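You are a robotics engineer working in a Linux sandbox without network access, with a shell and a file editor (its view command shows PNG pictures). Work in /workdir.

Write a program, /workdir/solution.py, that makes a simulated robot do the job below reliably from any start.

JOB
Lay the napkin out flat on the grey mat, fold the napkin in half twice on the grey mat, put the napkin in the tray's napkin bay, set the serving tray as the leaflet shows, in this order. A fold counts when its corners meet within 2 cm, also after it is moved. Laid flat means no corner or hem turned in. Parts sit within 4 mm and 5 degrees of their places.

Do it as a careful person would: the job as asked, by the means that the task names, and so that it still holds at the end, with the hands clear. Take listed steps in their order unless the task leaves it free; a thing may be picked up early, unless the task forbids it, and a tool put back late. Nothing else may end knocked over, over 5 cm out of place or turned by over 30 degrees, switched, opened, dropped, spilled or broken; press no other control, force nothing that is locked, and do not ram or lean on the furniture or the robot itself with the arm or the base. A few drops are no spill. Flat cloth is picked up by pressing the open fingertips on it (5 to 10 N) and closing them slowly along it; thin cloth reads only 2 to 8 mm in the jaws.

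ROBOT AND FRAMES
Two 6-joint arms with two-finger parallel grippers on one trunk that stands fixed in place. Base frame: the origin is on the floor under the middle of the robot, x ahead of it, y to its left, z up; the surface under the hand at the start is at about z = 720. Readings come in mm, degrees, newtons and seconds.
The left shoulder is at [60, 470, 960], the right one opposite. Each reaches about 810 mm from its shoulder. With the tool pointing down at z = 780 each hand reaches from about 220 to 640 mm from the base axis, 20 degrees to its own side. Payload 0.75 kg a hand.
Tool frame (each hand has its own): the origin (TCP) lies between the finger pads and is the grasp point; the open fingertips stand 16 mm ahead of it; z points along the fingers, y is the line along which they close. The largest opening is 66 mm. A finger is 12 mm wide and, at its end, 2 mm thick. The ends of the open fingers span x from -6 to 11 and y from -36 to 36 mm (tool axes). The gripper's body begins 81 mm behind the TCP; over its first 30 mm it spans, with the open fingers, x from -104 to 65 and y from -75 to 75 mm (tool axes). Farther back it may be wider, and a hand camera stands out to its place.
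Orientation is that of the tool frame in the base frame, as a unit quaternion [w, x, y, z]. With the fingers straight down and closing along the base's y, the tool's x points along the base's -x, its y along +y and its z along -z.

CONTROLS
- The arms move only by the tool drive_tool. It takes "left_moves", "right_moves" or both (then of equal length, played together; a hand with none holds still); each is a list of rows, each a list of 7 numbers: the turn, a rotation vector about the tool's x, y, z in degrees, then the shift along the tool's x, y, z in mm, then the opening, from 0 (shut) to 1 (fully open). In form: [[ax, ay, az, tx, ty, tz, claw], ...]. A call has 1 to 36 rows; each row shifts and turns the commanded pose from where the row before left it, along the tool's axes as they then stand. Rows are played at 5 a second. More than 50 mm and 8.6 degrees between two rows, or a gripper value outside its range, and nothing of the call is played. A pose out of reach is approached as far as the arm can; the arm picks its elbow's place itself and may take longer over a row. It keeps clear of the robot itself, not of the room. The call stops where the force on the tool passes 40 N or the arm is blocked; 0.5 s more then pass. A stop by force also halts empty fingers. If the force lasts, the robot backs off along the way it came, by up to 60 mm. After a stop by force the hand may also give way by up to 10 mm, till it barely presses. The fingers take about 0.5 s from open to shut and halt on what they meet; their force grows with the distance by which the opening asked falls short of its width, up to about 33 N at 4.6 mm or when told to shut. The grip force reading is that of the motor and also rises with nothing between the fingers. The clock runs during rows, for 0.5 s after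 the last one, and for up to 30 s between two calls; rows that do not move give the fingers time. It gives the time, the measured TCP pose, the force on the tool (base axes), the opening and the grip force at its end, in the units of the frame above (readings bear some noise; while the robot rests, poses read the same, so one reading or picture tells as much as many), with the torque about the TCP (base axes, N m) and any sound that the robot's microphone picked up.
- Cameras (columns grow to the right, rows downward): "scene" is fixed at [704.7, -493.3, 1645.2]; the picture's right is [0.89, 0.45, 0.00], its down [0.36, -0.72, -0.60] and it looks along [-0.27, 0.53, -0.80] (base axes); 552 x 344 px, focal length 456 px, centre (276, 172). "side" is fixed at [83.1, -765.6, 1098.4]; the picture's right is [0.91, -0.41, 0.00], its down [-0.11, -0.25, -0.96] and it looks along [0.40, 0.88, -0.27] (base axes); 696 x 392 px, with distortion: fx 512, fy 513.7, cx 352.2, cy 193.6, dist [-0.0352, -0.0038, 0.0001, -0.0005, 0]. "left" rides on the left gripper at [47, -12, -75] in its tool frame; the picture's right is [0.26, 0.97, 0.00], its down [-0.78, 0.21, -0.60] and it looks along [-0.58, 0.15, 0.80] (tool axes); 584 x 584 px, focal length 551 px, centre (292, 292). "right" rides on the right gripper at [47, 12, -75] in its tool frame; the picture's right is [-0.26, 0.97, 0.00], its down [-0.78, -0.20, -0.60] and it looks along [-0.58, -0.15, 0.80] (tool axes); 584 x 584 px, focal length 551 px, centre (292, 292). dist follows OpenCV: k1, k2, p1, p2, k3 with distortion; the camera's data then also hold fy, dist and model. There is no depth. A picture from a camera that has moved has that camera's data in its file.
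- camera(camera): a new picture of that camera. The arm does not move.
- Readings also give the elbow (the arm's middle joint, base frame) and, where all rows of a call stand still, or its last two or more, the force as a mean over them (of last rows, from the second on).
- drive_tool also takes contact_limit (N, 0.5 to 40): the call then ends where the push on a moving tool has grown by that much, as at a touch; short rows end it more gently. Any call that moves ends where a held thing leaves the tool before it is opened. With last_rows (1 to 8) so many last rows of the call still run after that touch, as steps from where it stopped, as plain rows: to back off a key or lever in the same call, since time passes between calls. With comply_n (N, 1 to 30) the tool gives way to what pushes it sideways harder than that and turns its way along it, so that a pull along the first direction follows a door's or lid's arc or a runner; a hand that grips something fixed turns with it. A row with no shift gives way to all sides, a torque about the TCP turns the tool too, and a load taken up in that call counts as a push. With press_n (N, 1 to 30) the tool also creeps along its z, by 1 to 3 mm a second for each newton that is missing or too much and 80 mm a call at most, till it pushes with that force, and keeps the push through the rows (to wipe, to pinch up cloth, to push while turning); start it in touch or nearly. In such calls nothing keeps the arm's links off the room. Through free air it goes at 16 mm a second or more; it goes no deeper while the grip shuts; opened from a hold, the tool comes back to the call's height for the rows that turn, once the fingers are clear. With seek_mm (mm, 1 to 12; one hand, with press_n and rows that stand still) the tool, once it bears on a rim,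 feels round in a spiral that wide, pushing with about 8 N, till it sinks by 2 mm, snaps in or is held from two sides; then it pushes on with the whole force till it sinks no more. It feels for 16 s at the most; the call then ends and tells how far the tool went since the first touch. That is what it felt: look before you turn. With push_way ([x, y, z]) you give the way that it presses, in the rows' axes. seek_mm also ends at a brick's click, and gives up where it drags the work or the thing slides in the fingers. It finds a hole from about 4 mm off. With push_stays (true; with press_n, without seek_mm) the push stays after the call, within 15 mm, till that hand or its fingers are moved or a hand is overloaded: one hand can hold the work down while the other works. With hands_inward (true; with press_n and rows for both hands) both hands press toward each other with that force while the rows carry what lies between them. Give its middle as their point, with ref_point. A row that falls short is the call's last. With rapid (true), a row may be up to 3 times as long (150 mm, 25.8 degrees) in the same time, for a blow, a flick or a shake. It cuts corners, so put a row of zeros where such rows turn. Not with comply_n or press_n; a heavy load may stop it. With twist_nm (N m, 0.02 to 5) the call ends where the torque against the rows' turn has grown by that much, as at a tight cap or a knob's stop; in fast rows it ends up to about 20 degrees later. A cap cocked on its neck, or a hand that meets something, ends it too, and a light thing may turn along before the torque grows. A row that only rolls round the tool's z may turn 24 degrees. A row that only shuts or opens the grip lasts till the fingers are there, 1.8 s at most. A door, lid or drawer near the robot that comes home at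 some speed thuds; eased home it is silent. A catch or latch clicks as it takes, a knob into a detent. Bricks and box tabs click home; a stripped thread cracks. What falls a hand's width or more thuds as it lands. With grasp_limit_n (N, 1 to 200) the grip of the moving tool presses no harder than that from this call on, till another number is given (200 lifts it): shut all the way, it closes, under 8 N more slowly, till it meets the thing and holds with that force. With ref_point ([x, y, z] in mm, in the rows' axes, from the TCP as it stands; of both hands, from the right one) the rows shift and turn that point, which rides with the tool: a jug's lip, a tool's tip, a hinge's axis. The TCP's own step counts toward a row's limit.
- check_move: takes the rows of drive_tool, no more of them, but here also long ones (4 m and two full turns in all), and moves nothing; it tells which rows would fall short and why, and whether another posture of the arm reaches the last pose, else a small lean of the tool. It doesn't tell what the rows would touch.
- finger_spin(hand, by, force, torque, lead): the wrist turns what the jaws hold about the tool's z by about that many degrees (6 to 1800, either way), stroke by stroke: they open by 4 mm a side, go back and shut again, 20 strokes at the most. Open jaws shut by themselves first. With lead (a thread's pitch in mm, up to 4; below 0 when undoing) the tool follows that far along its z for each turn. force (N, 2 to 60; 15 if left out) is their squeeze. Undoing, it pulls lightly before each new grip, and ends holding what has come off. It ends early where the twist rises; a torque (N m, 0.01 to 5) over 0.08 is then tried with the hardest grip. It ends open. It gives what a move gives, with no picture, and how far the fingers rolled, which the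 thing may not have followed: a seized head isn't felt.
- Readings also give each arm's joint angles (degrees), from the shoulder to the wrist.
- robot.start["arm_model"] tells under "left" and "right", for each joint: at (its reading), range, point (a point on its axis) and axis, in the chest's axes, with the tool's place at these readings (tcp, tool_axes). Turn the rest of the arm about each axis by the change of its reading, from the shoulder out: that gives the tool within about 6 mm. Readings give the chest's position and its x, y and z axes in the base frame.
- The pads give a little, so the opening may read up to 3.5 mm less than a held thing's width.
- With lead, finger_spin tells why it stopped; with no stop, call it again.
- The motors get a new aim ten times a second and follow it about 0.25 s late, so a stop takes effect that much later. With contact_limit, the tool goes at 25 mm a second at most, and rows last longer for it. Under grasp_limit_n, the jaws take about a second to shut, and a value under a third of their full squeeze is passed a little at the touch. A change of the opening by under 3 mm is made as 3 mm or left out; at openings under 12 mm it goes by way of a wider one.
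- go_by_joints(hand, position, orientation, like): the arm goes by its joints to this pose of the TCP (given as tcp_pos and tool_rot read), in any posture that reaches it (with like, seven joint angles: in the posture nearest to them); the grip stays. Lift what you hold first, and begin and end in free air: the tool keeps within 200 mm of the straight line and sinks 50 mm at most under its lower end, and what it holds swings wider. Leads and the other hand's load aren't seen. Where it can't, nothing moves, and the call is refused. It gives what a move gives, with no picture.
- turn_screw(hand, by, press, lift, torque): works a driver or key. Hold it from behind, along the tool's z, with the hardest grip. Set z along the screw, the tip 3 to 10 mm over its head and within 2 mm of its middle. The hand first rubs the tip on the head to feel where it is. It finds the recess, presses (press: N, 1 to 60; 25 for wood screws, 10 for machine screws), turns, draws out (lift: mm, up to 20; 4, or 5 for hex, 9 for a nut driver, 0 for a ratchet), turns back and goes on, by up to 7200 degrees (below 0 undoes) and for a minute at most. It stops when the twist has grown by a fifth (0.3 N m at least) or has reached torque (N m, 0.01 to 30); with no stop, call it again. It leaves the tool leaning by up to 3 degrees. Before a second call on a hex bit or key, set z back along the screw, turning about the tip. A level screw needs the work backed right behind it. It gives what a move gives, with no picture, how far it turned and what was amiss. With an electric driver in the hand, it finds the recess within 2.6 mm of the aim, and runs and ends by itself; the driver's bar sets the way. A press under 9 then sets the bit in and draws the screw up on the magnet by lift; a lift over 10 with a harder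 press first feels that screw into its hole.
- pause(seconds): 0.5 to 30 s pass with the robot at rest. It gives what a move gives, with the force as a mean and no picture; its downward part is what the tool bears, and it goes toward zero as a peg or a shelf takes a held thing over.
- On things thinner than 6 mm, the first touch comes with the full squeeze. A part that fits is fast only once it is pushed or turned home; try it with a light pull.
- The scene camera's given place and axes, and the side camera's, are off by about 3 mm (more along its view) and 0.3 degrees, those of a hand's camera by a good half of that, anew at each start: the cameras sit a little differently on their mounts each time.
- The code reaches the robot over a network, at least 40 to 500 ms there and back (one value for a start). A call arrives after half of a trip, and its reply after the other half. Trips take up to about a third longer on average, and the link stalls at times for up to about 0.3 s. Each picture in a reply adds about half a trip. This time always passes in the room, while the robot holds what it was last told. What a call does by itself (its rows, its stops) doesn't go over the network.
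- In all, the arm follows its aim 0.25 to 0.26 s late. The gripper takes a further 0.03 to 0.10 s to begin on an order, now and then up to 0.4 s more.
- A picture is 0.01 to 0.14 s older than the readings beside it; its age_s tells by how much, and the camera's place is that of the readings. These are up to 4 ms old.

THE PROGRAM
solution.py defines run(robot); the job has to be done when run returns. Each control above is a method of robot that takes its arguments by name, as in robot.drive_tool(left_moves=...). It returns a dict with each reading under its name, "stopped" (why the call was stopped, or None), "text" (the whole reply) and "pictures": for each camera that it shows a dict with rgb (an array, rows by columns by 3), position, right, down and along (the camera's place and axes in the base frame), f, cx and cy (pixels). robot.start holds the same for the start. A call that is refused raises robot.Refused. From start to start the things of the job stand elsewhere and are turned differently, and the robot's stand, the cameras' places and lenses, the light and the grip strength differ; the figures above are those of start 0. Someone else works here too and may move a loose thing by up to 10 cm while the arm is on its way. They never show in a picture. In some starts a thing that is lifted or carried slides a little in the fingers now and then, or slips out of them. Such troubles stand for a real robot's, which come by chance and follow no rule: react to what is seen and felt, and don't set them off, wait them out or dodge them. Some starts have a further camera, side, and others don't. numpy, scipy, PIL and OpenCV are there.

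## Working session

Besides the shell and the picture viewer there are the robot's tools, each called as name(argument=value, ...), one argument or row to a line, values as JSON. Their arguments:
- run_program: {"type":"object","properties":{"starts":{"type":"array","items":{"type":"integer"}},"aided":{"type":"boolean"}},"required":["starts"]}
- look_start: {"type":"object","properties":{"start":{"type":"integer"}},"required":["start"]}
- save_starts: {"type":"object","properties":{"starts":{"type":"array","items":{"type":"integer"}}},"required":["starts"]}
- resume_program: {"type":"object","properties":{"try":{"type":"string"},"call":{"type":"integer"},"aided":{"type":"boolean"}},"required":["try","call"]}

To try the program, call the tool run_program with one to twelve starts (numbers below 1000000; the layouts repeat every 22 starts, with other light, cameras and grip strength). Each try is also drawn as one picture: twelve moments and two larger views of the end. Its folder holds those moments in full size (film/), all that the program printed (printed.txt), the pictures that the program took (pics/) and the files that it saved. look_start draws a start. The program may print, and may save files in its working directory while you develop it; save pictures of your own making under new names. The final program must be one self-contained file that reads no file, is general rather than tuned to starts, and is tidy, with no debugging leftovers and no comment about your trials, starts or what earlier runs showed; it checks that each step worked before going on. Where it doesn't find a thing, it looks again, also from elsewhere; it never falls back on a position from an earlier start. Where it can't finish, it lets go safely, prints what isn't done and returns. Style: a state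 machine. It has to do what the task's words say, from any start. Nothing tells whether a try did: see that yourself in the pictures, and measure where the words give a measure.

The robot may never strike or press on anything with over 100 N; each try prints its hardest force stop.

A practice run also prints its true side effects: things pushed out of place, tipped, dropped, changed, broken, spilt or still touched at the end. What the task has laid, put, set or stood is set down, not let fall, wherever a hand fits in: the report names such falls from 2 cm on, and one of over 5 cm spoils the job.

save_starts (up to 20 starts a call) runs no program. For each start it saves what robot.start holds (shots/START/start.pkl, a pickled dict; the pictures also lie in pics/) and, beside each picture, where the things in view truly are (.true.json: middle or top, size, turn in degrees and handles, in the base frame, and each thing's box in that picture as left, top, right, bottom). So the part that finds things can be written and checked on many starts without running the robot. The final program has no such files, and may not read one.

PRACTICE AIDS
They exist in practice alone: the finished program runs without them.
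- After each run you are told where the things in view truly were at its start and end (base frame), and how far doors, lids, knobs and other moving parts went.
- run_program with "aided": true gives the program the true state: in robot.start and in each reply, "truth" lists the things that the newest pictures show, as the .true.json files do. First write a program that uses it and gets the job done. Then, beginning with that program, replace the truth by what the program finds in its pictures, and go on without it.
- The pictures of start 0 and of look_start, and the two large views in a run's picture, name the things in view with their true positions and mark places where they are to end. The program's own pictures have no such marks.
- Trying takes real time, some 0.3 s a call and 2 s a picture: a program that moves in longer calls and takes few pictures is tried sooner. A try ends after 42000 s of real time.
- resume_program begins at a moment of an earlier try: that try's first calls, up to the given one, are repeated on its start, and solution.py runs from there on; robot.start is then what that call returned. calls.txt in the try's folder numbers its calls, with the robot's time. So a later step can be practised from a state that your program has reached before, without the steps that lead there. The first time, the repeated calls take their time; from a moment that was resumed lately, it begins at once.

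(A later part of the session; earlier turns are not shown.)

```bash
cd /workdir; cat src/a_core.py | head -c 29000
```

```text
"""Lay out and fold a napkin, put it in the tray's bay and set the condiment tray.

Lengths are in mm and angles in degrees; places are in the robot's base frame.
"""
import warnings
from collections import Counter
from contextlib import suppress

import cv2
import numpy as np
from scipy import ndimage
from scipy.optimize import least_squares
from scipy.spatial.transform import Rotation

TABLE = 720.0
UP = np.array([0.0, 0.0, 1.0])


class Trouble(Exception):
    """A step did not work out."""


# ---------------------------------------------------------------- geometry

def turn(*vector):
    return Rotation.from_rotvec(np.ravel(vector), degrees=True).as_matrix()


def turn_vector(matrix):
    return Rotation.from_matrix(matrix).as_rotvec(degrees=True)


def turn_between(a, b):
    axis = np.cross(a, b)
    return turn(unit(axis) * np.degrees(np.arctan2(norm(axis), np.dot(a, b))))


def norm(v):
    return np.linalg.norm(v, axis=-1)


def unit(v):
    v = np.asarray(v, float)
    return v / np.maximum(norm(v), 1e-9)[..., None]


def heading(angle):
    angle = np.radians(angle)
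    return np.stack([np.cos(angle), np.sin(angle), 0 * angle], -1)


def bearing(v):
    return np.degrees(np.arctan2(v[..., 1], v[..., 0]))


def wrap(angle, period=360.0):
    return (angle + period / 2) % period - period / 2


def at(p, z):
    return np.insert(np.asarray(p, float)[..., :2], 2, z, axis=-1)


def ease(t):
    return t * t * (3 - 2 * t)


# -------------------------------------------------------------------- arms

JAW = 66.0          # widest opening
TIP = 16.0          # the fingertips stand this far ahead of the TCP
ROLL = 168.0        # the wrist rolls this far either way
FINGERS_DOWN = np.diag([-1.0, 1.0, -1.0])
CAMERA_PLACE, CAMERA_SIGHT = np.array([47.0, -12.0, -75.0]), np.array([-0.58, 0.15, 0.80])


def facing(yaw, lean=0.0, side=0.0):
    """Tool axes with the fingers down and closing across yaw, then leaning toward it and to its left."""
    return turn(0, 0, yaw) @ turn(side, -lean, 0) @ FINGERS_DOWN


class Arm:
    """Kinematics of one arm, with the offsets between its motors and its links."""

    LINKS = np.array([[0, 0, 0], [60, 0, 300], [0, 0, 300], [0, 0, 0], [0, 0, 0], [0, 0, 200]], float)
    MOVING = [0, 1, 3, 4, 5, 6]
    GIVE = np.array([0, 1.75, 2.1, 0, 0, 0]) * 1e-4     # degrees for each N mm
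    BENCH = np.array([208.0, 615.0, 836.0])     # a corner of the bench that the arms stand on
    HAND = np.array([[-30, 0, -96, 44], [0, 0, -96, 38], [0, 0, -150, 14],
                     [0, 0, -200, 10], [0, 60, -96, 24], [0, -60, -96, 24]], float)  # balls round the hand: place in tool axes, radius

    def __init__(self, name, start):
        model = start["arm_model"][name]
        self.name, self.side = name, 1 if name == "left" else -1
        self.shoulder = np.array(model["point"][1]) + start["chest position"]
        s = model["axis"][0][2]
        self.axes = np.array([[0, 0, s], [0, 1, 0], [0, 1, 0], [0, 0, s], [0, 1, 0], [0, 0, s]], float)
        self.limits = np.array(model["range"])[self.MOVING]
        self.offsets = np.zeros(6)
        self.mount = np.zeros(6)
        self.lag, self.slack, self.friction = np.zeros(6), np.zeros(6), np.ones(6)
        self.read(start)
        self.command = self.read_pose
        self.opening = min(self.width, JAW)

    def read(self, reply):
        w, x, y, z = reply[self.name + "_tool_rot"]
        self.read_pose = (np.array(reply[self.name + "_tcp_pos"]), Rotation.from_quat([x, y, z, w]).as_matrix())
        self.joints = np.array(reply[self.name + "_joint angles"])[self.MOVING]
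        self.width = reply[self.name + "_grip_width"]
        self.force = np.array(reply.get(self.name + "_mean force", reply[self.name + "_force"]))

    def chain(self, q):
        """The tool's pose, and each joint's axis and place."""
        p, R, axes, places = self.shoulder, np.eye(3), [], []
        for axis, link, angle in zip(self.axes, self.LINKS, q):
            axes.append(R @ axis)
            places.append(p)
            R = R @ turn(axis * angle)
            p = p + R @ link
        return p, R, np.array(axes), np.array(places)

    def solve(self, p, R, near=np.zeros(6)):
        """Joint angles for a pose, elbow up and forearm rolled as in near; None if it is too far or too near."""
        wrist = p - R @ self.LINKS[5] - self.shoulder
        upper, fore, far = norm(self.LINKS[1]), norm(self.LINKS[2]), norm(wrist)
        if not 60 < far < upper + fore - 2:
            return None
        crank = np.degrees(np.arctan2(self.LINKS[1, 0], self.LINKS[1, 2]))
        lean = np.degrees(np.arctan2(norm(wrist[:2]), wrist[2])
                          - np.arccos((upper ** 2 + far ** 2 - fore ** 2) / (2 * upper * far)))
        bend = np.degrees(np.arccos((far ** 2 - upper ** 2 - fore ** 2) / (2 * upper * fore)))
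        rest = (turn(0, 0, bearing(wrist)) @ turn(0, lean + bend, 0)).T @ R
        s = self.axes[0, 2]
        roll = s * near[3] + wrap(bearing(rest[:, 2]) - s * near[3], 180)
        rest = turn(0, 0, -roll) @ rest
        pitch = np.degrees(np.arctan2(rest[0, 2], rest[2, 2]))
        spin = bearing((turn(0, -pitch, 0) @ rest)[:, 0])
        return np.array([s * bearing(wrist), lean - crank, bend + crank, s * roll, pitch, s * spin])

    def posture(self, p, R):
        """The joint angles for a pose close to the present one."""
        q = self.solve(p, R, self.joints)
        if q is None:
            raise Trouble(f"the {self.name} hand cannot reach {np.round(p)}")
        return q

    def reaches(self, p, R, spare=1.0):
        q, margin = self.solve(p, R), spare * np.array([2, 2, 2, 5, 5, 5])
        if q is None or not 23 + margin[2] < q[2] < 155 - margin[2]:
            return False
        hand = p + self.HAND[:, :3] @ R.T
        if np.any(norm(np.maximum(np.abs(hand) - self.BENCH, 0)) < self.HAND[:, 3] + 4 * spare) or p[0] < 190 and p[2] < 880:
            return False
        q = q - self.offsets
        return bool(np.all(q > self.limits[:, 0] + margin) and np.all(q < self.limits[:, 1] - margin))

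    def line(self, first, p, R):
        """Joint angles that take the TCP straight from a posture to a pose, without swinging the wrist over."""
        last = self.solve(p, R)
        if last is None:
            raise Trouble(f"the {self.name} hand cannot reach {np.round(p)}")
        ends = np.array([[*place, *self.stance(place, axes)] for place, axes in (self.chain(first)[:2], (p, R))])
        keys = np.linspace(*ends, 13)
        try:
            q = [first]
            for key in keys[1:-1]:
                q.append(self.solve(key[:3], self.nearest_attitude(key[:3], *key[3:], spare=0.0), q[-1]))
            q = np.array(q + [self.solve(p, R, q[-1])])
            steps = np.abs(np.diff(q[:, 3:], axis=0))
            if (steps.max() < 40 and np.abs(q[:, 3]).max() < 140 and np.abs(q[:, 5]).max() < 174
                    and steps[np.abs(q[1:, 4]) < 8, 0].sum() < 6):
                return q
        except Trouble:
            pass
        if abs(last[4]) < 3:
            last[3], last[5] = first[3], np.clip(last[3] + last[5] - first[3], -ROLL, ROLL)
        q = np.linspace(first, last, 13)
        share = np.concatenate([[0], np.cumsum(np.clip(np.abs(q[1:, 4] + q[:-1, 4]) / 2 - 6, 0.01, 15))])
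        rolled = first[3] + (last[3] - first[3]) * share / share[-1]
        q[:, 3], q[:, 5] = rolled, np.clip(q[:, 5] + q[:, 3] - rolled, -174, 174)
        for joints, key in zip(q[1:-1], keys[1:-1]):
            for _ in range(4):
                here, _, axes, places = self.chain(joints)
                step = np.linalg.lstsq(np.cross(axes[:3], here - places[:3]).T, key[:3] - here, rcond=0.05)[0]
                joints[:3] = np.clip(joints[:3] + np.clip(np.degrees(step), -15, 15), [-170, -100, 25], [170, 68, 153])
        return q

    def yielding(self, q, newtons):
        """How far beyond a posture the soft joints must be sent to press down that hard in it."""
        p, _, axes, places = self.chain(q)
        return (np.cross(p - places, -UP) * axes).sum(1) * self.GIVE * newtons

    def play(self, q):
        """How far friction holds each joint behind its aim; the shoulder's grows with its load."""
        out = norm((self.chain(q)[3][5] - self.shoulder)[:2])
        return self.friction * [0.1, 0.07 + 0.0017 * out, 0.26, 0.1, 0.15, 0.1]

    def strength(self, p, R):
        """How hard the hand can press down in a pose before a joint is sent to its limit."""
        q = self.solve(p, R)
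        return next((newtons for newtons in range(32, 0, -4) if self.reaches(*self.chain(q + self.yielding(q, newtons))[:2], 0.3)), 0)

    def row(self, p, R, opening):
        """The row that moves the command on to a pose; slack keeps which way each joint was last pulled."""
        (last_p, last_R), self.command, self.opening = self.command, (p, R), opening
        before, after = self.solve(last_p, last_R, self.joints), self.solve(p, R, self.joints)
        if before is not None and after is not None:
            self.slack = np.clip(self.slack + wrap(after - before) / self.play(after), -1, 1)
        return [float(v) for v in (*turn_vector(last_R.T @ R), *(last_R.T @ (p - last_p)), np.clip(opening / JAW, 0, 1))]

    def gauge(self):
        """Note how far the joints lag behind their aims; the hand must be free."""
        self.lag = self.posture(*self.command) - self.posture(*self.read_pose)

    def error(self, q, offsets=None):
        """The shift and turn that take a read pose to the true one."""
        p, R = self.chain(q)[:2]
        true_p, true_R = self.chain(q + (self.offsets if offsets is None else offsets))[:2]
        change = true_R @ R.T
        return true_p - change @ p, change

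    @property
    def pose(self):
        shift, change = self.error(self.joints)
        return shift + change @ self.read_pose[0], change @ self.read_pose[1]

    @property
    def place(self):
        return self.pose[0]

    @property
    def tips(self):
        p, R = self.pose
        return p + R[:, 2] * TIP

    @property
    def holds(self):
        return self.opening == 0 and self.width > 0.25

    def azimuth(self, p):
        return bearing(np.asarray(p[:2]) - self.shoulder[:2])

    def attitude(self, p, lean=0.0, roll=0.0, side=0.0):
        """Fingers down, rolled about themselves, then leaning away from the shoulder and to its left."""
        return facing(self.azimuth(p), lean, side) @ turn(0, 0, -roll)

    def stance(self, p, R):
        """The lean, roll and side that attitude() takes for this pose."""
        local = turn(0, 0, -self.azimuth(p)) @ R
        swing = turn_between(-UP, local[:, 2])
        side, back, _ = turn_vector(swing)
        return -back, bearing((swing.T @ local @ FINGERS_DOWN)[:, 0]), side

    def nearest_attitude(self, p, lean, roll, side=0.0, spare=1.0):
        """The attitude, with its lean changed as little as the arm's reach demands."""
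        for change in sorted(range(-70, 71), key=abs):
            R = self.attitude(p, lean + change, roll, side)
            if self.reaches(p, R, spare):
                return R
        raise Trouble(f"the {self.name} hand cannot reach {np.round(p)}")

    def aim(self, p, lean=0.0, yaw=None, opening=None):
        """A stop for Body.go(); with the fingers down the camera looks toward yaw and they close across it."""
        return self.rolled(p, lean, 0.0 if yaw is None else np.clip(wrap(yaw - self.azimuth(p)), -ROLL, ROLL), opening)

    def rolled(self, p, lean, roll, opening=None):
        p = np.asarray(p, float)
        return p, self.nearest_attitude(p, lean, roll), opening

    def handy(self, p, yaw, most=90.0):
        """Of yaw and its opposite, the one that rolls the wrist less, and by no more than most."""
        return self.azimuth(p) + np.clip(wrap(yaw - self.azimuth(p), 180), -most, most)

    def poised(self, spot, R, opening=None):
        """A stop with the fingertips on a spot, leaning away from R as little as the reach demands."""
        out = np.cross(heading(self.azimuth(spot)), UP)
        for lean in sorted(range(-30, 61, 2), key=abs):
            axes = turn(out * lean) @ R
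            if self.reaches(spot - axes[:, 2] * TIP, axes, 1.5):
                return spot - axes[:, 2] * TIP, axes, opening
        raise Trouble(f"the {self.name} hand cannot reach {np.round(spot)}")

    def standing(self, spot, yaw, lean=0.0):
        """Tool axes with both fingertips on a spot, closing across yaw and leaning as near to lean as may be."""
        for change in sorted(range(-44, 45, 2), key=abs):
            R = facing(yaw, lean + change)
            if all(self.reaches(spot - R[:, 2] * TIP + rise * UP, R, spare) for rise, spare in ((-24, 0), (0, 1.5), (50, 1.5))):
                return R
        raise Trouble(f"the {self.name} hand cannot stand at {np.round(spot)}")

    def can_stand(self, spot, yaw):
        try:
            return self.standing(spot, yaw) is not None
        except Trouble:
            return False

    def standing_yaw(self, spot, yaw):
        """The yaw nearest to that one, or to its opposite, at which the hand can stand on a spot."""
        yaws = [self.handy(spot, yaw, most) for most in (90, 60, 45, 30, 20, 10, 0)]
        return next((yaw for yaw in yaws if self.can_stand(spot, yaw)), yaws[-1])

    def pointing(self, p, yaw, lean, opening=None):
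        """A stop with the fingers as near to that yaw and lean as the reach allows."""
        ways = [(way, change) for way in np.linspace(yaw, self.azimuth(p), 6) for change in range(-30, 22, 3)]
        for way, change in sorted(ways, key=lambda option: abs(option[0] - yaw) + abs(option[1])):
            if self.reaches(p, facing(way, lean + change)):
                return p, facing(way, lean + change), opening
        raise Trouble(f"the {self.name} hand cannot reach {np.round(p)}")

    def within_reach(self, x, radius):
        """The spot on the table at that x and that far from the shoulder, toward the other arm."""
        across = np.sqrt(radius ** 2 - (x - self.shoulder[0]) ** 2)
        return np.array([x, self.shoulder[1] - self.side * across, TABLE])

    def overlooking(self, spot, height, rolls=(0,)):
        """A stop from which the camera looks down at a spot, as steeply as the arm allows with one of the rolls."""
        out = heading(self.azimuth(spot))
        ways = [(slant, share, roll) for slant in range(0, 66, 3) for share in (1.0, 0.88, 0.76) for roll in rolls]
        for slant, share, roll in sorted(ways, key=lambda way: way[0] - 200 * way[1] + abs(way[2]) / 30):
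            stop = self.sighting(spot + height * share * (turn(np.cross(out, UP) * slant) @ UP), spot, bearing(out) + roll)
            if stop:
                return stop
        raise Trouble(f"the {self.name} camera cannot look at {np.round(spot)}")

    def sighting(self, eye, target, yaw=None):
        """A stop that puts the hand's camera at eye, looking at target; None if it is out of reach."""
        mirror = np.array([1, self.side, 1])
        way = unit(np.asarray(target, float) - eye)
        yaw = bearing(way) if yaw is None else yaw
        tilt = np.degrees(np.arctan2(way @ heading(yaw), -way[2]))
        R = facing(yaw, tilt - 36)
        R = turn_between(R @ (CAMERA_SIGHT * mirror), way) @ R
        p = eye - R @ (CAMERA_PLACE * mirror)
        return (p, R, JAW) if self.reaches(p, R) else None


# ---------------------------------------------------------------- pictures

FINGER_SHAPES = ([[0, 118], [135, 105], [132, 195], [0, 435]],
                 [[445, 245], [472, 192], [584, 255], [584, 584], [505, 584]])


class View:
    """A picture with its camera; a hand camera's place follows the arm's calibration."""

    def __init__(self, name, picture, arm=None):
        self.name, self.arm, self.rgb = name, arm, np.asarray(picture["rgb"])
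        self.focal = np.array([picture["f"], picture.get("fy", picture["f"])])
        self.centre = np.array([picture["cx"], picture["cy"]])
        self.bulge = np.array(picture.get("dist", [0.0, 0.0]))[:2]
        u, _, v = np.linalg.svd(np.array([picture["right"], picture["down"], picture["along"]]).T)
        self.given = (np.array(picture["position"], float), u @ v)
        self.joints = arm.joints if arm else None
        self.width = arm.width if arm else None
        self.locate()

    def located(self, offsets, mount):
        p, R = self.given
        shift, change = self.arm.error(self.joints, offsets)
        return shift + change @ (p + R @ mount[3:]), change @ R @ turn(mount[:3])

    def locate(self):
        self.eye, self.axes = self.located(self.arm.offsets, self.arm.mount) if self.arm else self.given

    def project(self, points):
        """Pixel indices of points; those behind the camera land far outside."""
        c = (np.asarray(points, float) - self.eye) @ self.axes
        x = np.where(c[..., 2:] > 1, c[..., :2] / np.maximum(c[..., 2:], 1), 50.0)
        r2 = np.minimum((x ** 2).sum(-1, keepdims=True), 1.5)
        return x * (1 + self.bulge[0] * r2 + self.bulge[1] * r2 ** 2) * self.focal + self.centre - 0.5

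    def own_rays(self, pixels):
        x = seen = (np.asarray(pixels, float) + 0.5 - self.centre) / self.focal
        for _ in range(4):
            r2 = (x ** 2).sum(-1, keepdims=True)
            x = seen / (1 + self.bulge[0] * r2 + self.bulge[1] * r2 ** 2)
        return unit(np.concatenate([x, np.ones_like(x[..., :1])], -1))

    def on_level(self, pixels, z):
        rays = self.own_rays(pixels) @ self.axes.T
        return self.eye + rays * ((z - self.eye[2]) / np.minimum(rays[..., 2:], -1e-3))

    def shows(self, image, points):
        """What an image of this view holds at a grid of points; NaN where they are not seen."""
        image = image.astype(np.float32)
        image[self.free() == 0] = np.nan
        return cv2.remap(image, self.project(points).astype(np.float32), None, cv2.INTER_LINEAR,
                         borderValue=(np.nan,) * 3)

    def free(self):
        """The part of the picture that the open fingers leave free."""
        mask = np.ones(self.rgb.shape[:2], np.uint8)
        if self.arm:
            for shape in FINGER_SHAPES:
                cv2.fillPoly(mask, [np.array(shape)], 0)
            mask = cv2.erode(mask if self.name == "left" else mask[:, ::-1].copy(), np.ones((11, 11), np.uint8))
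        return mask


# ------------------------------------------------------------------ motion

class Body:
    """Both arms and the cameras, moved in true poses."""

    ROW_MM, ROW_DEGREES, ROWS = 46.0, 7.9, 36

    def __init__(self, robot):
        self.robot = robot
        self.left, self.right = Arm("left", robot.start), Arm("right", robot.start)
        self.arms = (self.left, self.right)

    def other(self, arm):
        return self.right if arm is self.left else self.left

    def take(self, reply):
        for arm in self.arms:
            arm.read(reply)
        return reply

    def view(self, camera):
        arm = camera if isinstance(camera, Arm) else None
        name = arm.name if arm else camera
        return View(name, self.robot.camera(camera=name)["pictures"][name], arm)

    def wait(self, seconds):
        self.take(self.robot.pause(seconds=seconds))

    def drive(self, aims, **options):
        """Play rows through the aims, {arm: [(place, axes, opening), ...]} as the motors read them.

        Returns why they were cut short, or None.
        """
        count = len(next(iter(aims.values())))
        for first in range(0, count, self.ROWS):
            moves = {arm.name + "_moves": [arm.row(*pose) for pose in poses[first:first + self.ROWS]] for arm, poses in aims.items()}
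            reply = self.take(self.robot.drive_tool(**moves, **options))
            stopped = reply["stopped"] or next((key for key in reply if "out of reach" in key), None)
            if stopped:
                for arm in aims:
                    arm.command, arm.slack = arm.read_pose, np.zeros(6)
                return stopped
        return None

    def follow(self, curves, speed=200.0, **options):
        """Move along curves, {arm: t -> (joint angles, opening)} with t from 0 to 1, at up to speed mm/s."""
        gaps = {}
        for arm, curve in curves.items():
            p, R = arm.chain(curve(0)[0] - arm.offsets)[:2]
            gaps[arm] = arm.command[0] - p, turn_vector(arm.command[1] @ R.T)

        def aims_at(arm, times):
            for t in times:
                q, opening = curves[arm](t)
                p, R = arm.chain(q - arm.offsets)[:2]
                left = max(0.0, 1 - 4 * t)
                yield p + gaps[arm][0] * left, turn(gaps[arm][1] * left) @ R, opening

        fine = np.linspace(0, 1, 61)
        effort = np.zeros(len(fine) - 1)
        for arm, curve in curves.items():
            poses = list(aims_at(arm, fine))
            effort = np.maximum(effort, np.abs(np.diff([curve(t)[0] for t in fine], axis=0)).max(1) / 14)
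            effort = np.maximum(effort, [max(norm(b[0] - a[0]) / min(speed / 5, self.ROW_MM),
                                             norm(turn_vector(a[1].T @ b[1])) / self.ROW_DEGREES)
                                         for a, b in zip(poses, poses[1:])])
        done = np.concatenate([[0], np.cumsum(effort + 1e-6)])
        ramp = 2 if done[-1] > 2 else 0
        for count in range(int(np.ceil(done[-1])) + ramp, 400):
            steps = np.minimum(np.minimum(np.arange(count) + 1, count - np.arange(count)), ramp + 1)
            times = np.interp(np.cumsum(steps) / steps.sum() * done[-1], done, fine)
            aims = {arm: list(aims_at(arm, times)) for arm in curves}
            if all(norm(b[0] - a[0]) < 49.5 and norm(turn_vector(a[1].T @ b[1])) < 8.5
                   for arm, poses in aims.items() for a, b in zip([arm.command] + poses, poses)):
                return self.drive(aims, **options)
        raise Trouble("no smooth way was found for the arm")

    def route(self, arm, *stops):
        """A curve from here through stops (place, axes, opening); None keeps a value."""
        joints, openings = [arm.joints + arm.offsets], [arm.opening]
        for p, R, opening in stops:
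            if R is None:
                R = arm.nearest_attitude(p, *arm.stance(*arm.chain(joints[-1])[:2]))
            joints += list(arm.line(joints[-1], p, R)[1:])
            openings.append(openings[-1] if opening is None else opening)
        table = np.column_stack([joints, np.interp(np.linspace(0, 1, len(joints)), np.linspace(0, 1, len(openings)), openings)])

        def curve(t):
            row = np.array([np.interp(t, np.linspace(0, 1, len(table)), column) for column in table.T])
            return row[:6], row[6]
        return curve

    def move(self, stops, **options):
        """Take arms through their stops, {arm: [stop, ...]}; a way that falls short is taken up again."""
        for _ in range(3):
            stopped = self.follow({arm: self.route(arm, *way) for arm, way in stops.items()}, **options)
            if not stopped:
                return
            if "out of reach" not in stopped:
                raise Trouble(stopped)
            stops = {arm: way[-1:] for arm, way in stops.items()}
        raise Trouble("an arm did not get where it was sent")

    def go(self, arm, *stops, **options):
        self.move({arm: stops}, **options)

    def go_both(self, left_stops, right_stops, **options):
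        self.move({self.left: left_stops, self.right: right_stops}, **options)

    def grip(self, arm, opening, rows=1, **options):
        return self.drive({arm: [(*arm.command, w) for w in np.linspace(arm.opening, opening, rows + 1)[1:]]},
                          **options)

    def play_joints(self, arm, aims):
        """Send the motors through (joint angles, opening), in as many rows as that takes."""
        poses = [(*arm.command, arm.opening)]
        for q, opening in aims:
            (last_p, last_R, last_opening), (p, R) = poses[-1], arm.chain(q - arm.offsets)[:2]
            twist = turn_vector(R @ last_R.T)
            for share in np.linspace(0, 1, 2 + int(max(norm(p - last_p) / self.ROW_MM, norm(twist) / self.ROW_DEGREES)))[1:]:
                poses.append((last_p + (p - last_p) * share, turn(twist * share) @ last_R, last_opening + (opening - last_opening) * share))
        return self.drive({arm: poses[1:]})

    def feel_friction(self, arm):
        """Come to the present posture from either side, to learn how far friction holds the shoulder and the elbow back."""
        q, lags = arm.posture(*arm.command) + arm.offsets, []
        for way in (1, -1):
            self.play_joints(arm, [(q - way * step, arm.opening) for step in (2, 4, 4, 3, 2, 1.2, 0.5, 0)])
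            arm.gauge()
            lags.append(arm.lag)
        log('   friction', arm.name, np.round((lags[0] - lags[1]) / 2 / arm.play(q), 2).tolist(), np.round((lags[0] + lags[1]) / 2, 2).tolist())  #D
        arm.friction[1:3] *= np.clip((lags[0] - lags[1]) / 2 / arm.play(q), 0.3, 2)[1:3]

    def trace(self, arm, poses, newtons=0.0):
        """Take a free hand exactly through poses (place, axes): each joint is sent ahead by its play, the way it turns."""
        arm.gauge()
        last, pulled, aims = arm.solve(*arm.pose, arm.joints), arm.slack, []
        play = arm.play(last)
        sag = arm.lag - play * pulled
        for p, R in poses:
            q = arm.posture(p, R)
            moved = np.abs(q - last) > 0.12
            pulled, last = np.where(moved, np.sign(q - last), pulled), np.where(moved, q, last)
            arm.lag = sag + play * pulled
            aims.append((q + arm.yielding(q, newtons) + arm.lag, arm.opening))
        return self.play_joints(arm, aims)

    def settle(self, arm, p, R=None, within=1.5, tries=3):
        """Work off what the soft joints lag behind a pose."""
        for _ in range(tries):
            here, axes = arm.pose
            twist = np.zeros(3) if R is None else turn_vector(R @ axes.T)
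            if norm(p - here) < within and norm(twist) < within / 2:
                break
            step = (p - here) * min(1.0, 20 / max(norm(p - here), 1e-6))
            if self.drive({arm: [(arm.command[0] + step, turn(np.clip(twist, -3, 3)) @ arm.command[1], arm.opening)]}):
                break

    def bear(self, arm, poses, newtons):
        """Press the fingertips down through poses (place of the tips, axes, opening)."""
        postures = [(arm.posture(tips - R[:, 2] * TIP, R), opening) for tips, R, opening in poses]
        return self.play_joints(arm, [(q + arm.yielding(q, newtons) + arm.lag, opening) for q, opening in postures])

    def touch(self, arm, spot, R, opening, within=2.0):
        """Set the fingertips down on a spot; returns the spot at the height at which they met it."""
        over, miss = spot - R[:, 2] * TIP, np.zeros(3)
        self.go(arm, (over + 50 * UP, R, opening), (over + 20 * UP, R, opening), speed=160)
        for tries_left in (2, 1, 0):
            for height in (14, 7):
                self.settle(arm, over + height * UP - miss, R, within=1.0, tries=1)
            if arm.tips[2] > spot[2] + 11:
                self.settle(arm, over + 7 * UP - miss, R, within=1.0, tries=1)
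            arm.gauge()
            self.bear(arm, [(spot - miss + UP * z, R, opening) for z in (3, 0, 0)], 2)
            for _ in range(4):
                height = arm.tips[2]
                self.bear(arm, [(at(spot - miss, height), R, opening)], 4)
                if height - arm.tips[2] < 1.2:
                    break
            off = at(arm.tips - spot, 0)
            if not tries_left or abs(off @ R[:, 1]) < within and norm(off) < 2.5 * within:
                return at(spot - miss, arm.tips[2])
            miss = miss + 0.6 * off
            self.go(arm, (over + 30 * UP, R, opening))

    def hover(self, arm, p, R, opening=None):
        """Bring the free hand exactly to a pose from above, so that its joints are ready to go on downward."""
        self.go(arm, (p + 26 * UP, R, opening), speed=110)
        for rises in ((18, 12), (5, 0)):
            ceiling = max(arm.place[2] - 2, p[2] - 3)
            self.trace(arm, [(at(p, min(p[2] + rise, ceiling)), R) for rise in rises])
            log('      hover', round(ceiling + 2 - p[2]), arm.place - p)  #D

    def lower(self, arm, poses):
        """Lower what the hand holds exactly along poses (place, axes), pressing lightly on what it meets."""
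        first, R = poses[0]
        self.hover(arm, first + 9 * UP, R)
        log('      over', arm.place - first - 9 * UP)  #D
        self.trace(arm, [(first + rise * UP, R) for rise in (5, 2.5)] + poses, 1.5)
        log('      down', arm.place - poses[-1][0], arm.force)  #D

    def push(self, arm, pushes, enough=np.inf):
        """Push straight down with growing force, or until the hand has sunk far enough, and ease off."""
        tips, R, most = arm.tips, arm.pose[1], max(arm.strength(*arm.pose), 8)
       
```

```bash
cd /workdir; cat src/a_core.py | tail -c +28900
```

```text
d ease off."""
        tips, R, most = arm.tips, arm.pose[1], max(arm.strength(*arm.pose), 8)
        for newtons in pushes:
            self.bear(arm, [(at(tips, arm.tips[2] - 1), R, arm.opening)] * 2, min(newtons, most))
            log('      push', min(newtons, most), arm.tips - tips, arm.force)  #D
            if newtons >= most or norm(arm.force) > 28 or newtons > 12 and tips[2] - arm.tips[2] > enough:
                break
        self.bear(arm, [(at(tips, arm.tips[2]), R, arm.opening)], 0)

    def pinch(self, arm, spot, R, opening, newtons=5.0, within=2.0):
        """Gather flat cloth between the fingertips."""
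        spot = self.touch(arm, spot, R, opening, within)
        widths = [opening, *np.linspace(opening, 0, 2 + int(opening / 5))]
        for _ in range(3):
            if not self.bear(arm, [(spot, R, width) for width in widths], newtons):
                break
            widths = np.linspace(arm.width, 0, 2 + int(arm.width / 5))
        log('   pinch', spot, 'tips', arm.tips - spot, 'w', arm.width, 'F', arm.force)  #D
        self.check_grip(arm)

    def check_grip(self, arm, least=0.3, back=(0, 0, 0)):
        if arm.width < least:
            self.let_go(arm, back)
            raise Trouble("the fingers did not get hold of the cloth")

    def nip(self, arm, spot, R, opening):
        """Close the fingertips on a spot without pressing down, so that they take only what stands higher."""
        p = spot - R[:, 2] * TIP
        self.go(arm, (p + 75 * UP, R, opening), speed=180)
        self.hover(arm, p + 16 * UP, R)
        self.trace(arm, [(p + rise * UP, R) for rise in (10, 5, 2, 0)])
        pic(self, arm, 'nip'); log('   toe', arm.place - p)  #D
        self.grip(arm, 0, 5)
        log('   nip w', arm.width)  #D
        self.check_grip(arm)

    def arch(self, arm, spot, R):
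        """Push cloth up into an arch between the fingertips and leave it standing; returns the height of its foot."""
        spot = self.touch(arm, spot, R, JAW, within=3)
        self.bear(arm, [(spot, R, width) for width in [JAW, *np.arange(JAW, 29, -3)]], 12)
        self.bear(arm, [(spot + UP * rise, R, arm.opening) for rise in (6, 12, 12)], 0)
        return spot[2]

    def scoop(self, arm, edge, way, depth, slant):
        """Slip the lower of the slanted fingers that way under a raised edge, and close on it."""
        R, gape = facing(bearing(way) - 90, 0, slant), 54
        p = edge + R[:, 1] * gape / 2 - R[:, 2] * TIP
        self.go(arm, (p - way * 10 + 70 * UP, R, gape), speed=180)
        self.hover(arm, p - way * 10 + 14 * UP, R)
        self.trace(arm, [(p - way * 8 + rise * UP, R) for rise in (8, 3, 1)])
        self.trace(arm, [(p + way * run, R) for run in np.linspace(-6, depth, 5)])
        pic(self, arm, 'scoop'); log('   toe', arm.place - p)  #D
        self.grip(arm, 0, 4)
        log('   scoop w', arm.width)  #D

    def wipe(self, arm, flap, way, before):
        """Pin cloth with one fingertip some way before a flap, and sweep the other through the flap, close over the cloth."""
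        R = arm.standing(flap + way * 10, arm.standing_yaw(flap + way * 10, bearing(way) + 90))
        way = R[:, 1] * np.sign(R[:, 1] @ way)
        tilt = turn(np.cross(way, UP) * 5)
        R, line = tilt @ R, tilt @ way
        spot = self.touch(arm, flap - way * before + line * 7, R, 14, within=4) - line * 7
        log('   wipe', spot, round(bearing(way)), 'lean', round(np.degrees(np.arccos(-R[2, 2]))))  #D
        self.bear(arm, [(spot + line * width / 2, R, width) for width in np.linspace(14, JAW, 8)], 3)
        self.go(arm, (arm.place + 70 * UP, None, None))

    def slide(self, arm, spot, goal, turned=0.0):
        """Press the open fingertips on cloth and take it along to the goal, turning with it."""
        yaw = arm.azimuth((spot + goal) / 2)
        first, last = arm.standing(spot, yaw - turned / 2), arm.standing(goal, yaw + turned / 2)
        way, spot = at(goal - spot, 0), self.touch(arm, spot, first, 40, within=6)
        self.bear(arm, [(spot + way * t, turn(turn_vector(last @ first.T) * t) @ first, 40)
                        for t in ease(np.linspace(0, 1, 4 + int(norm(way) / 18)))], 6)
        self.go(arm, (arm.place + 60 * UP, None, None))

    def smooth_out(self, arm, way):
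        """Set pinched cloth down that way on, and stroke it flat with the opening fingers."""
        tips, R = arm.tips, arm.pose[1]
        spot, arm.lag = at(tips + way, TABLE), np.zeros(6)
        self.go(arm, (spot - way * 0.4 + 12 * UP - R[:, 2] * TIP, R, None), speed=80)
        self.bear(arm, [(spot, R, 0)], 1)
        self.bear(arm, [(spot, R, opening) for opening in (0, 14, 28, 42)], 3)
        self.go(arm, (arm.place + 90 * UP, None, None))

    def let_go(self, arm, back=(0, 0, 0)):
        """Open a little, so that the fingers take no cloth along, and rise."""
        self.grip(arm, 24, 2)
        self.go(arm, (arm.place + back + 20 * UP, None, None), (arm.place + back + 90 * UP, None, JAW), speed=140)
```

```bash
cd /workdir; head -c 20000 src/f_cloth.py
```

```text
# ------------------------------------------------------ handling the napkin

CLOTH = TABLE + 1       # where the fingertips meet flat cloth


class NapkinSteps:
    """The states that take the napkin from a heap to the tray's bay. Each returns the next one."""

    def look_down(self, spot, height=500.0, level=CLOTH, beyond=-np.inf, wide=False):
        """See the lying napkin from above: all of it that lies to the left of beyond."""
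        arm, spot, views = self.left, at(spot, TABLE), []
        spots = [spot + heading(arm.azimuth(spot) + side) * 100 for side in (-90, 90)] if wide else [spot]
        while len(views) < len(spots):
            self.body.go(arm, arm.overlooking(spots[len(views)], height), speed=230)
            _D.tag = 'down'  #D
            views.append(self.body.view(arm))
            if len(views) == len(spots):
                napkin = Lying(views, level)
                hidden = napkin.hidden[napkin.hidden[:, 1] > beyond]
                if len(hidden) > 4 and len(views) < 6:
                    spots.append(at(hidden[np.argmax(norm(hidden[:, None] - spots).min(1))], TABLE))
        self.napkin_place = napkin.frame.middle
        nap('   seen', False); log('   views', len(views), 'share', round(napkin.share, 2), 'size', napkin.frame.size, 'yaw', round(napkin.frame.yaw, 1), 'at', napkin.frame.middle[:2])  #D
        return napkin

    def look_round(self, arm, grip, level, distance):
        """See the lower end of the hanging napkin from three sides."""
        target = at(grip, level)
        stops = {angle: arm.sighting(target - heading(arm.azimuth(target) + angle) * distance, target)
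                 for angle in range(-80, 81, 5)}
        stops = {angle: stop for angle, stop in stops.items() if stop and (90 if level > 1000 else 240) < stop[0][0] < 560}
        if not stops:
            raise Trouble("the hanging napkin cannot be looked at")
        least, most = min(stops) + 40, max(stops) - 40
        middle = np.clip(0, least, most) if least < most else (least + most) / 2
        views = []
        for angle in (middle - 40, middle, middle + 40):
            self.body.go(arm, stops[min(stops, key=lambda other: abs(other - angle))], speed=240)
            _D.tag = 'round!'  #D
            views.append(self.body.view(arm))
        hanging = Hanging(views, grip)
        nap('   hang', False); log('   grip', grip, 'tip', hanging.tip, hanging.sure)  #D
        return hanging

    def rest(self, arm):
        return arm.aim((260, 300 * arm.side, 1050), 30, opening=JAW)

    def find_napkin(self):
        """Look for the napkin all over the table."""
        views = []
        for arm, ys in ((self.right, (-250, -50)), (self.left, (100, 350, 620))):
            self.body.go_both([self.rest(self.left)], [self.rest(self.right)], speed=230)
            for y in ys:
                self.body.go(arm, arm.overlooking(np.array([430, y, TABLE]), 500), speed=230)
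                views.append(self.body.view(arm))
        self.napkin_place = Lying(views, TABLE + 15).frame.middle
        return "lift_napkin"

    def lift_napkin(self):
        """Pinch the napkin where it sticks out farthest, which is at a corner or near one."""
        body, left = self.body, self.left
        self.visits.clear()
        body.go(self.right, self.rest(self.right), speed=230)
        napkin = self.look_down(self.napkin_place, 420, BAY_FLOOR + 3)
        middle = napkin.points.mean(0)
        inward, depth = (24, 6) if self.tray.margin(middle) > 0 else (42, 24)
        spots = napkin.outline + unit(middle - napkin.outline) * inward
        awkward = ((self.bay.margin(spots) < 32) & (self.tray.margin(spots) > -40) | (spots[:, 0] < 250)
                   | (norm((spots - left.shoulder)[:, :2]) > 650) | (norm(spots - self.missed) < 20) | (napkin.depth(spots) < depth))
        scores = (norm(spots - middle) if self.wanted is None else -norm(spots - self.wanted)) - 1000 * awkward
        spot = spots[scores.argmax()]
        if napkin.share > 0.6:
            # Held a little beside a corner, the napkin hangs with its side corners apart.
            spot = spots[np.argmax(scores - 1000 * (norm(spots - spot) < 25))]
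        floor = BAY_FLOOR if self.bay.margin(spot) > 0 else TRAY_TOP if self.tray.margin(spot) > 0 else TABLE
        spot = self.missed = at(spot, floor + 1)
        body.pinch(left, spot, left.standing(spot, left.handy(spot, bearing(spot - middle), 50)), 40 if floor > TABLE else 58, within=5)
        self.missed, self.wanted = np.zeros(3), None
        body.go(left, left.aim(at(spot, TABLE + 120), 15), left.aim(at(middle, TABLE + 450), 60))
        self.napkin_place = np.array([360.0, 100.0, TABLE])
        return "take_hem"

    def hands(self):
        """The hand that holds the napkin, and the other one."""
        for arm in self.body.arms:
            if arm.holds:
                return arm, self.body.other(arm)
        raise Trouble("the napkin slipped from the hand")

    def hang_up(self, holder, taker):
        """Hold the napkin so that its tip hangs before the other hand's camera, and see it there."""
        high = np.array([320.0, 130.0 * holder.side, 1400.0 if holder is self.left else 1560.0])
        self.body.move({holder: [holder.aim(high, 80)], taker: [self.rest(taker)]})
        for _ in range(2):
            try:
                hanging = self.look_round(taker, holder.place, 1100, 340)
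                rise = min(1100 - hanging.tip[2], 1570 - high[2])
                if abs(rise) < 50 and hanging.sure:
                    return hanging
            except Trouble:
                rise = -150
            high = high + rise * UP
            self.body.go(holder, holder.aim(high, 80))
        return self.look_round(taker, holder.place, 1110, 340)

    def pass_tip(self):
        """Let the napkin hang from one hand, and take its lowest tip, a corner, with the other."""
        body, (holder, taker) = self.body, self.hands()
        hanging, side = self.hang_up(holder, taker), holder.side
        spot = hanging.tip + np.clip(hanging.section(15)[0] - hanging.tip, -8, 15) * [0.7, 0.7, 1]
        half = hanging.section(27)[1]
        R = min((taker.nearest_attitude(spot - 25 * UP, 155, roll) for roll in (0, -30, 30, -55, 55)),
                key=lambda axes: max(abs(axes[:, 1] @ half), 12))
        log('   half', half, 'across', round(abs(R[:, 1] @ half)))  #D
        self.close_on(taker, spot - R[:, 2] * 3, R, R[:, 2] * 60 + 10 * UP)
        length, low, high = holder.place[2] - taker.place[2], taker.place, np.array([340.0, 40.0 * side, 1410.0])
        body.move({holder: [holder.aim(low + length * np.array([0, 0.65 * side, 0.4]), 60),
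                            holder.aim(high + length * np.array([0, 0.6 * side, -0.55]), 50)],
                   taker: [taker.aim(low + [0, -20 * side, 40], 110), taker.aim(high, 90)]})
        body.grip(holder, JAW)
        body.go(holder, holder.aim(holder.place + [-30, 100 * side, -60], 50))
        return "take_hem"

    def close_on(self, arm, grip, R, way):
        """Come along a way to hanging cloth and close on it."""
        lean, roll, side = arm.stance(grip, R)
        before = (grip - way, R if arm.reaches(grip - way, R) else arm.nearest_attitude(grip - way, lean, roll, side), JAW)
        self.body.go(arm, before)
        _D.tag = 'near!'; self.body.view(arm)  #D
        self.body.go(arm, (grip - unit(way) * 6, R, JAW), speed=120)
        self.body.settle(arm, grip, within=3)
        _D.tag = 'at!'; self.body.view(arm)  #D
        self.body.grip(arm, 0, 2)
        show(arm, '   closed')  #D
        if not arm.holds:
            self.body.go(arm, before)
            raise Trouble("the fingers missed the hanging napkin")

    def take_hem(self):
        """With one corner in the left hand, take a hem close to the opposite corner, where it hangs singly."""
        left, right = self.left, self.right
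        if self.hands()[0] is right:
            return "pass_tip"
        self.body.go(left, left.aim((340, 40, 1460), 90))
        try:
            hanging = self.look_round(right, left.place, 980, 290)
        except Trouble:
            hanging = None
        if not hanging or left.place[2] - hanging.tip[2] < 1.17 * NAPKIN:
            return "pass_tip"
        middle, half = hanging.section(48)
        options = []
        for hem in (middle + half, middle - half):
            for off in range(-40, 41, 10):
                for lean in (115, 100, 85, 70):
                    yaw = bearing(middle - hem) + off
                    R = facing(yaw, lean)
                    grip = hanging.tip + (hem - hanging.tip) * 0.5 + R[:, 2] * 4
                    if right.reaches(grip, R) and right.reaches(grip - R[:, 2] * 70, R):
                        awkward = max(0, abs(wrap(yaw - right.azimuth(grip) - 10)) - 30)
                        options.append((abs(off) + 0.5 * (115 - lean) + 0.6 * awkward, grip, R))
        if not options:
            raise Trouble("no hem of the hanging napkin is within reach")
        _, grip, R = min(options, key=lambda option: option[0])
        log('   section', middle, half, 'grip', grip, 'yaw', round(bearing(R[:, 2])))  #D
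        self.close_on(right, grip, R, R[:, 2] * 70)
        return "lay_double"

    def lay_double(self):
        """Lay the napkin down doubled on a slant, which leaves a neighbour of the right hand's corner bare."""
        body, left, right = self.body, self.left, self.right
        chord = min(norm(left.place - right.place), 456)
        radius = 765 + np.clip(0.75 * (self.mat.middle[1] - 520), -120, 0)
        low = np.array([330.0, 20.0, 1020.0])
        lefts = [left.aim(low + (chord - 15) * unit([0.1, 0.4, 0.9]), 80),
                 left.aim(low + [0, 40, 10] + (chord - 15) * unit([0.2, 0.9, 0.5]), 50, -50)]
        rights = [right.rolled(low, 130, -80), right.rolled(low + [0, 40, 10], 110, -90)]
        for azimuth, height, slack in ((72, 315, 8), (68.5, 265, 8), (61, 140, 8), (57, 45, 36)):
            way = heading(azimuth)
            lefts.append(left.aim(at(right.shoulder + way * (radius + chord - slack), TABLE + height), 0, azimuth - 180))
            rights.append(right.rolled(at(right.shoulder + way * radius, TABLE + max(height, 180)), 70, -90))
        body.go_both(lefts[:3], rights[:3], speed=170)
        body.wait(0.5)
        nap('hung')  #D
        body.go_both(lefts[3:], rights[3:], speed=130)
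        if not left.holds or not right.holds:
            raise Trouble("the napkin slipped from a hand")
        self.bare_side = bearing(left.tips - right.tips) + 118
        body.grip(left, JAW, 2)
        body.go(left, left.aim(left.place + [0, 30, 120]))
        return "take_neighbour"

    def take_neighbour(self):
        """Pinch the bare corner with the left hand."""
        body, left, right = self.body, self.left, self.right
        napkin = self.look_down(right.tips + heading(self.bare_side - 63) * 240, 400, beyond=np.inf)
        corner, hems, cut = napkin.corner(self.bare_side)
        held, free = sorted(hems, key=lambda hem: -hem @ unit(right.tips - corner))
        log('   corner', corner, 'cut', round(cut), 'apart', round(norm(corner - right.tips)), 'held', round(bearing(held)), round(bearing(right.tips - corner)))  #D
        spot = corner + free * 33 + held * 14
        if (cut > 26.5 or not 0.55 < norm(corner - right.tips) / NAPKIN < 1.1 or self.tray.margin(spot) > -32
                or held @ unit(at(right.tips - corner, 0)) < 0.9):
            raise Trouble("no neighbouring corner lies bare")
        try:
            body.pinch(left, spot, left.standing(spot, bearing(held)), 40, within=4)
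        except Trouble:
            spot = spot + free * 8 + held * 6
            body.pinch(left, spot, left.standing(spot, bearing(held)), 50, within=4)
        if left.width > 2.95:
            body.let_go(left)
            raise Trouble("two corners were pinched together")
        body.go(left, left.aim(left.place + 80 * UP + 20 * held, 0, bearing(held)), speed=120)
        if cut < 13 and self.visits["take_neighbour"] < 4 and napkin.has_like_hems(corner, hems):
            # The cloth folds truer when such a corner is the right hand's, so the napkin is hung from this one.
            log('   like hems')  #D
            body.grip(right, JAW, 2)
            body.go_both([left.aim(at(spot, TABLE + 480), 60)], [self.rest(right)])
            return "take_hem"
        return "lay_flat"

    def lay_flat(self):
        """Hold the napkin up by two neighbouring corners and draw it down toward the robot."""
        body, left, right = self.body, self.left, self.right
        far, near = right.within_reach(min(645, self.mat.middle[0] + 150), 768), right.within_reach(312, 686)
        back = unit(at(far - near, 0))
        across = np.cross(UP, back)

        def pair(p, lean, roll, drop=0.0):
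            return left.aim(p + across * 335 - drop * UP, 0, bearing(-across)), right.rolled(p, lean, roll)

        high = pair(far + 400 * UP, 70, -165)
        body.go_both([left.aim((520, 450, 1080), 0, -100), high[0]], [right.rolled((500, 120, 1100), 70, -130), high[1]], speed=170)
        body.wait(1.5)
        nap('curtain')  #D
        body.go_both(*zip(pair(far - back * 22 + 370 * UP, 70, -165), pair((far + near) / 2 + 200 * UP, 60, -160),
                          pair(near + back * 52 + 72 * UP, 48, -150, 15), pair(near + 42 * UP, 40, -150, 2)), speed=150)
        nap('laid')  #D
        if not left.holds or not right.holds:
            raise Trouble("the napkin slipped from a hand")
        body.grip(right, 30, 2)
        body.go(right, (right.place - right.pose[1][:, 2] * 90 - back * 20, None, None))
        body.smooth_out(left, back * 14)
        body.go(right, self.rest(right), speed=230)
        self.napkin_place = near + (back + across) * NAPKIN / 2
        return "spread"

    def clearance(self, outline):
        """How far an outline keeps inside the mat and off the tray."""
        return np.minimum(self.mat.margin(outline), -self.tray.margin(outline)).min(-1)

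    def pressable(self, spots):
        return (self.tray.margin(spots) < -45) & (norm((spots - self.left.shoulder)[..., :2]) < 640) & (spots[..., 0] > 235)

    def shift(self, napkin, size, cost):
        """Slide the napkin by that spot and way which bring it to the frame of least cost; it turns as it trails the fingers."""
        frame = napkin.frame
        spots = napkin.points[np.abs(napkin.depth(napkin.points) - 32) < CELL]
        spots = spots[self.pressable(spots)]
        if not len(spots):
            raise Trouble("the napkin cannot be slid from where it lies")
        spots = spots[np.unique(bearing(spots - frame.middle) // 9, return_index=True)[1], None, None]
        lever, lead = norm(spots - frame.middle), bearing(spots - frame.middle)
        skew, run = np.arange(-56.0, 57, 4)[:, None], np.arange(20.0, 330, 8)
        trail = lever + frame.size @ frame.size / 12 / lever
        turned = skew - 2 * np.degrees(np.arctan(np.tan(np.radians(skew) / 2) * np.exp(-run / trail)))
        goals = spots + heading(lead + skew) * run[:, None]
        ends = Frame(goals - heading(lead + turned) * lever[..., None], frame.yaw + turned, size)
        costs = cost(ends) + 0.02 * run + 0.006 * skew ** 2 + 1e4 * ~self.pressable(goals)
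        best = np.unravel_index(costs.argmin(), costs.shape)
        log('   shift', spots[best[0], 0, 0], goals[best], 'skew', skew[best[1]], 'to', ends.middle[best], round(ends.yaw[best]))  #D
        self.body.slide(self.left, spots[best[0], 0, 0], goals[best], turned[best])
        self.napkin_place, self.napkin_yaw = ends.middle[best], ends.yaw[best]

    def pull(self, napkin, way, moved=0.0):
        """Slide the napkin straight that way by its leading edge."""
        way, middle = at(way, 0), napkin.points.mean(0) + moved
        spots = napkin.points[napkin.depth(napkin.points) > 30] + moved
        spots = spots[self.pressable(spots) & self.pressable(spots + way)]
        if not len(spots):
            raise Trouble("the napkin cannot be slid from where it lies")
        spot = spots[np.argmax((spots - middle) @ way - 2 * norm(np.cross(spots - middle, way)))]
        log('   pull', spot, way)  #D
        self.body.slide(self.left, spot, spot + way)
        self.napkin_place = napkin.frame.middle + moved + way

    def flat_cost(self, frame):
        """The open napkin should lie clear on the mat, and close to the right arm."""
        return 0.07 * norm(frame.middle - self.right.shoulder) - np.minimum(self.clearance(frame.outline), 24) \
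            + np.maximum(240 - frame.corners[..., 0].min(-1), 0)

    def fetch_corner(self, napkin, index):
        """Slide the open napkin until that corner is within the left hand's reach, if need be a little off the mat."""
        def cost(frame):
            on_mat, off_tray = self.mat.margin(frame.outline).min(-1), -self.tray.margin(frame.outline).max(-1)
            too_far = norm((frame.corners[..., index, :] - self.left.shoulder)[..., :2]) - 630
            lacks = np.maximum([too_far, 10 - on_mat, -25 - on_mat, 14 - off_tray, 215 - frame.corners[..., 0].min(-1)], 0)
            return np.tensordot([1, 0.3, 2, 2, 2], lacks, 1)
        self.shift(napkin, (NAPKIN, NAPKIN), cost)

    def turn_out(self, corner, out, cut):
        """Lift a corner that lies tucked under, and set it down tip first."""
        body, left = self.body, self.left
        spot = corner - out * (2 * cut + 14)
        R = left.standing(spot, left.standing_yaw(spot, bearing(out)))
        body.pinch(left, spot, R, 50, within=4)
        body.go(left, left.poised(spot + out * 20 + 45 * UP, turn(np.cross(out, UP) * 25) @ R), speed=100)
        nap('ear'); pic(body, left, 'ear')  #D
        body.go(left, left.poised(spot + out * 12 + 24 * UP, R), speed=100)
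        body.smooth_out(left, -out * 20)

    def spread(self):
        """Slide the napkin onto the mat and work out its ripples and turned corners."""
        tugs = stretches = 0
        ears, fetched = np.zeros(4, int), None
        for _ in range(18):
            napkin = self.look_down(self.napkin_place, wide=True)
            if napkin.share < (0.84 if tugs else 0.7):
                raise Trouble("the napkin does not lie open")
            if fetched is None and self.clearance(napkin.outline) < 5:
                self.shift(napkin, (NAPKIN, NAPKIN), self.flat_cost)
                continue
            corners, hems, cuts = napkin.corners()
            lacks, self.wanted = NAPKIN - norm(corners - np.roll(corners, 1, 0)), corners[0]
            short, long = sorted(corners[2:] - corners[:2], key=norm)
            log('   sides', NAPKIN - lacks, 'cuts', np.round(cuts), 'diagonals', round(norm(short)), round(norm(long)))  #D
            turned = cuts - np.where(ears > 0, 13, 9.5)
            worst = turned.argmax() if fetched is None else fetched
            open_wide = fetched is not None or napkin.share > 0.94 and (lacks.max() < 12 or cuts.max() > 20)
            if open_wide and turned[worst] > 0 and ears[worst] < 4:
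                out = -unit(hems[worst].sum(0))
                if fetched is None and norm((corners[worst] - self.left.shoulder)[:2]) > 655:
                    log('   fetch', worst)  #D
                    self.fetch_corner(napkin, worst)
                    fetched = worst
                    continue
                ears[worst] += 1
                log('   ear', worst, ears[worst])  #D
                with suppress(Trouble):
                    if ears[worst] % 2:
                        self.body.wipe(self.left, corners[worst] - out * 1.4 * cuts[worst], out, 0.6 * cuts[worst] + 24)
                    else:
                        self.turn_out(corners[worst], out, cuts[worst])
            elif fetched is not None:
                pass
            elif cuts.max() < 13 and norm(long) - norm(short) > 10 and stretches < 2:
                # Ripples shorten one diagonal; they are drawn out from bot
```

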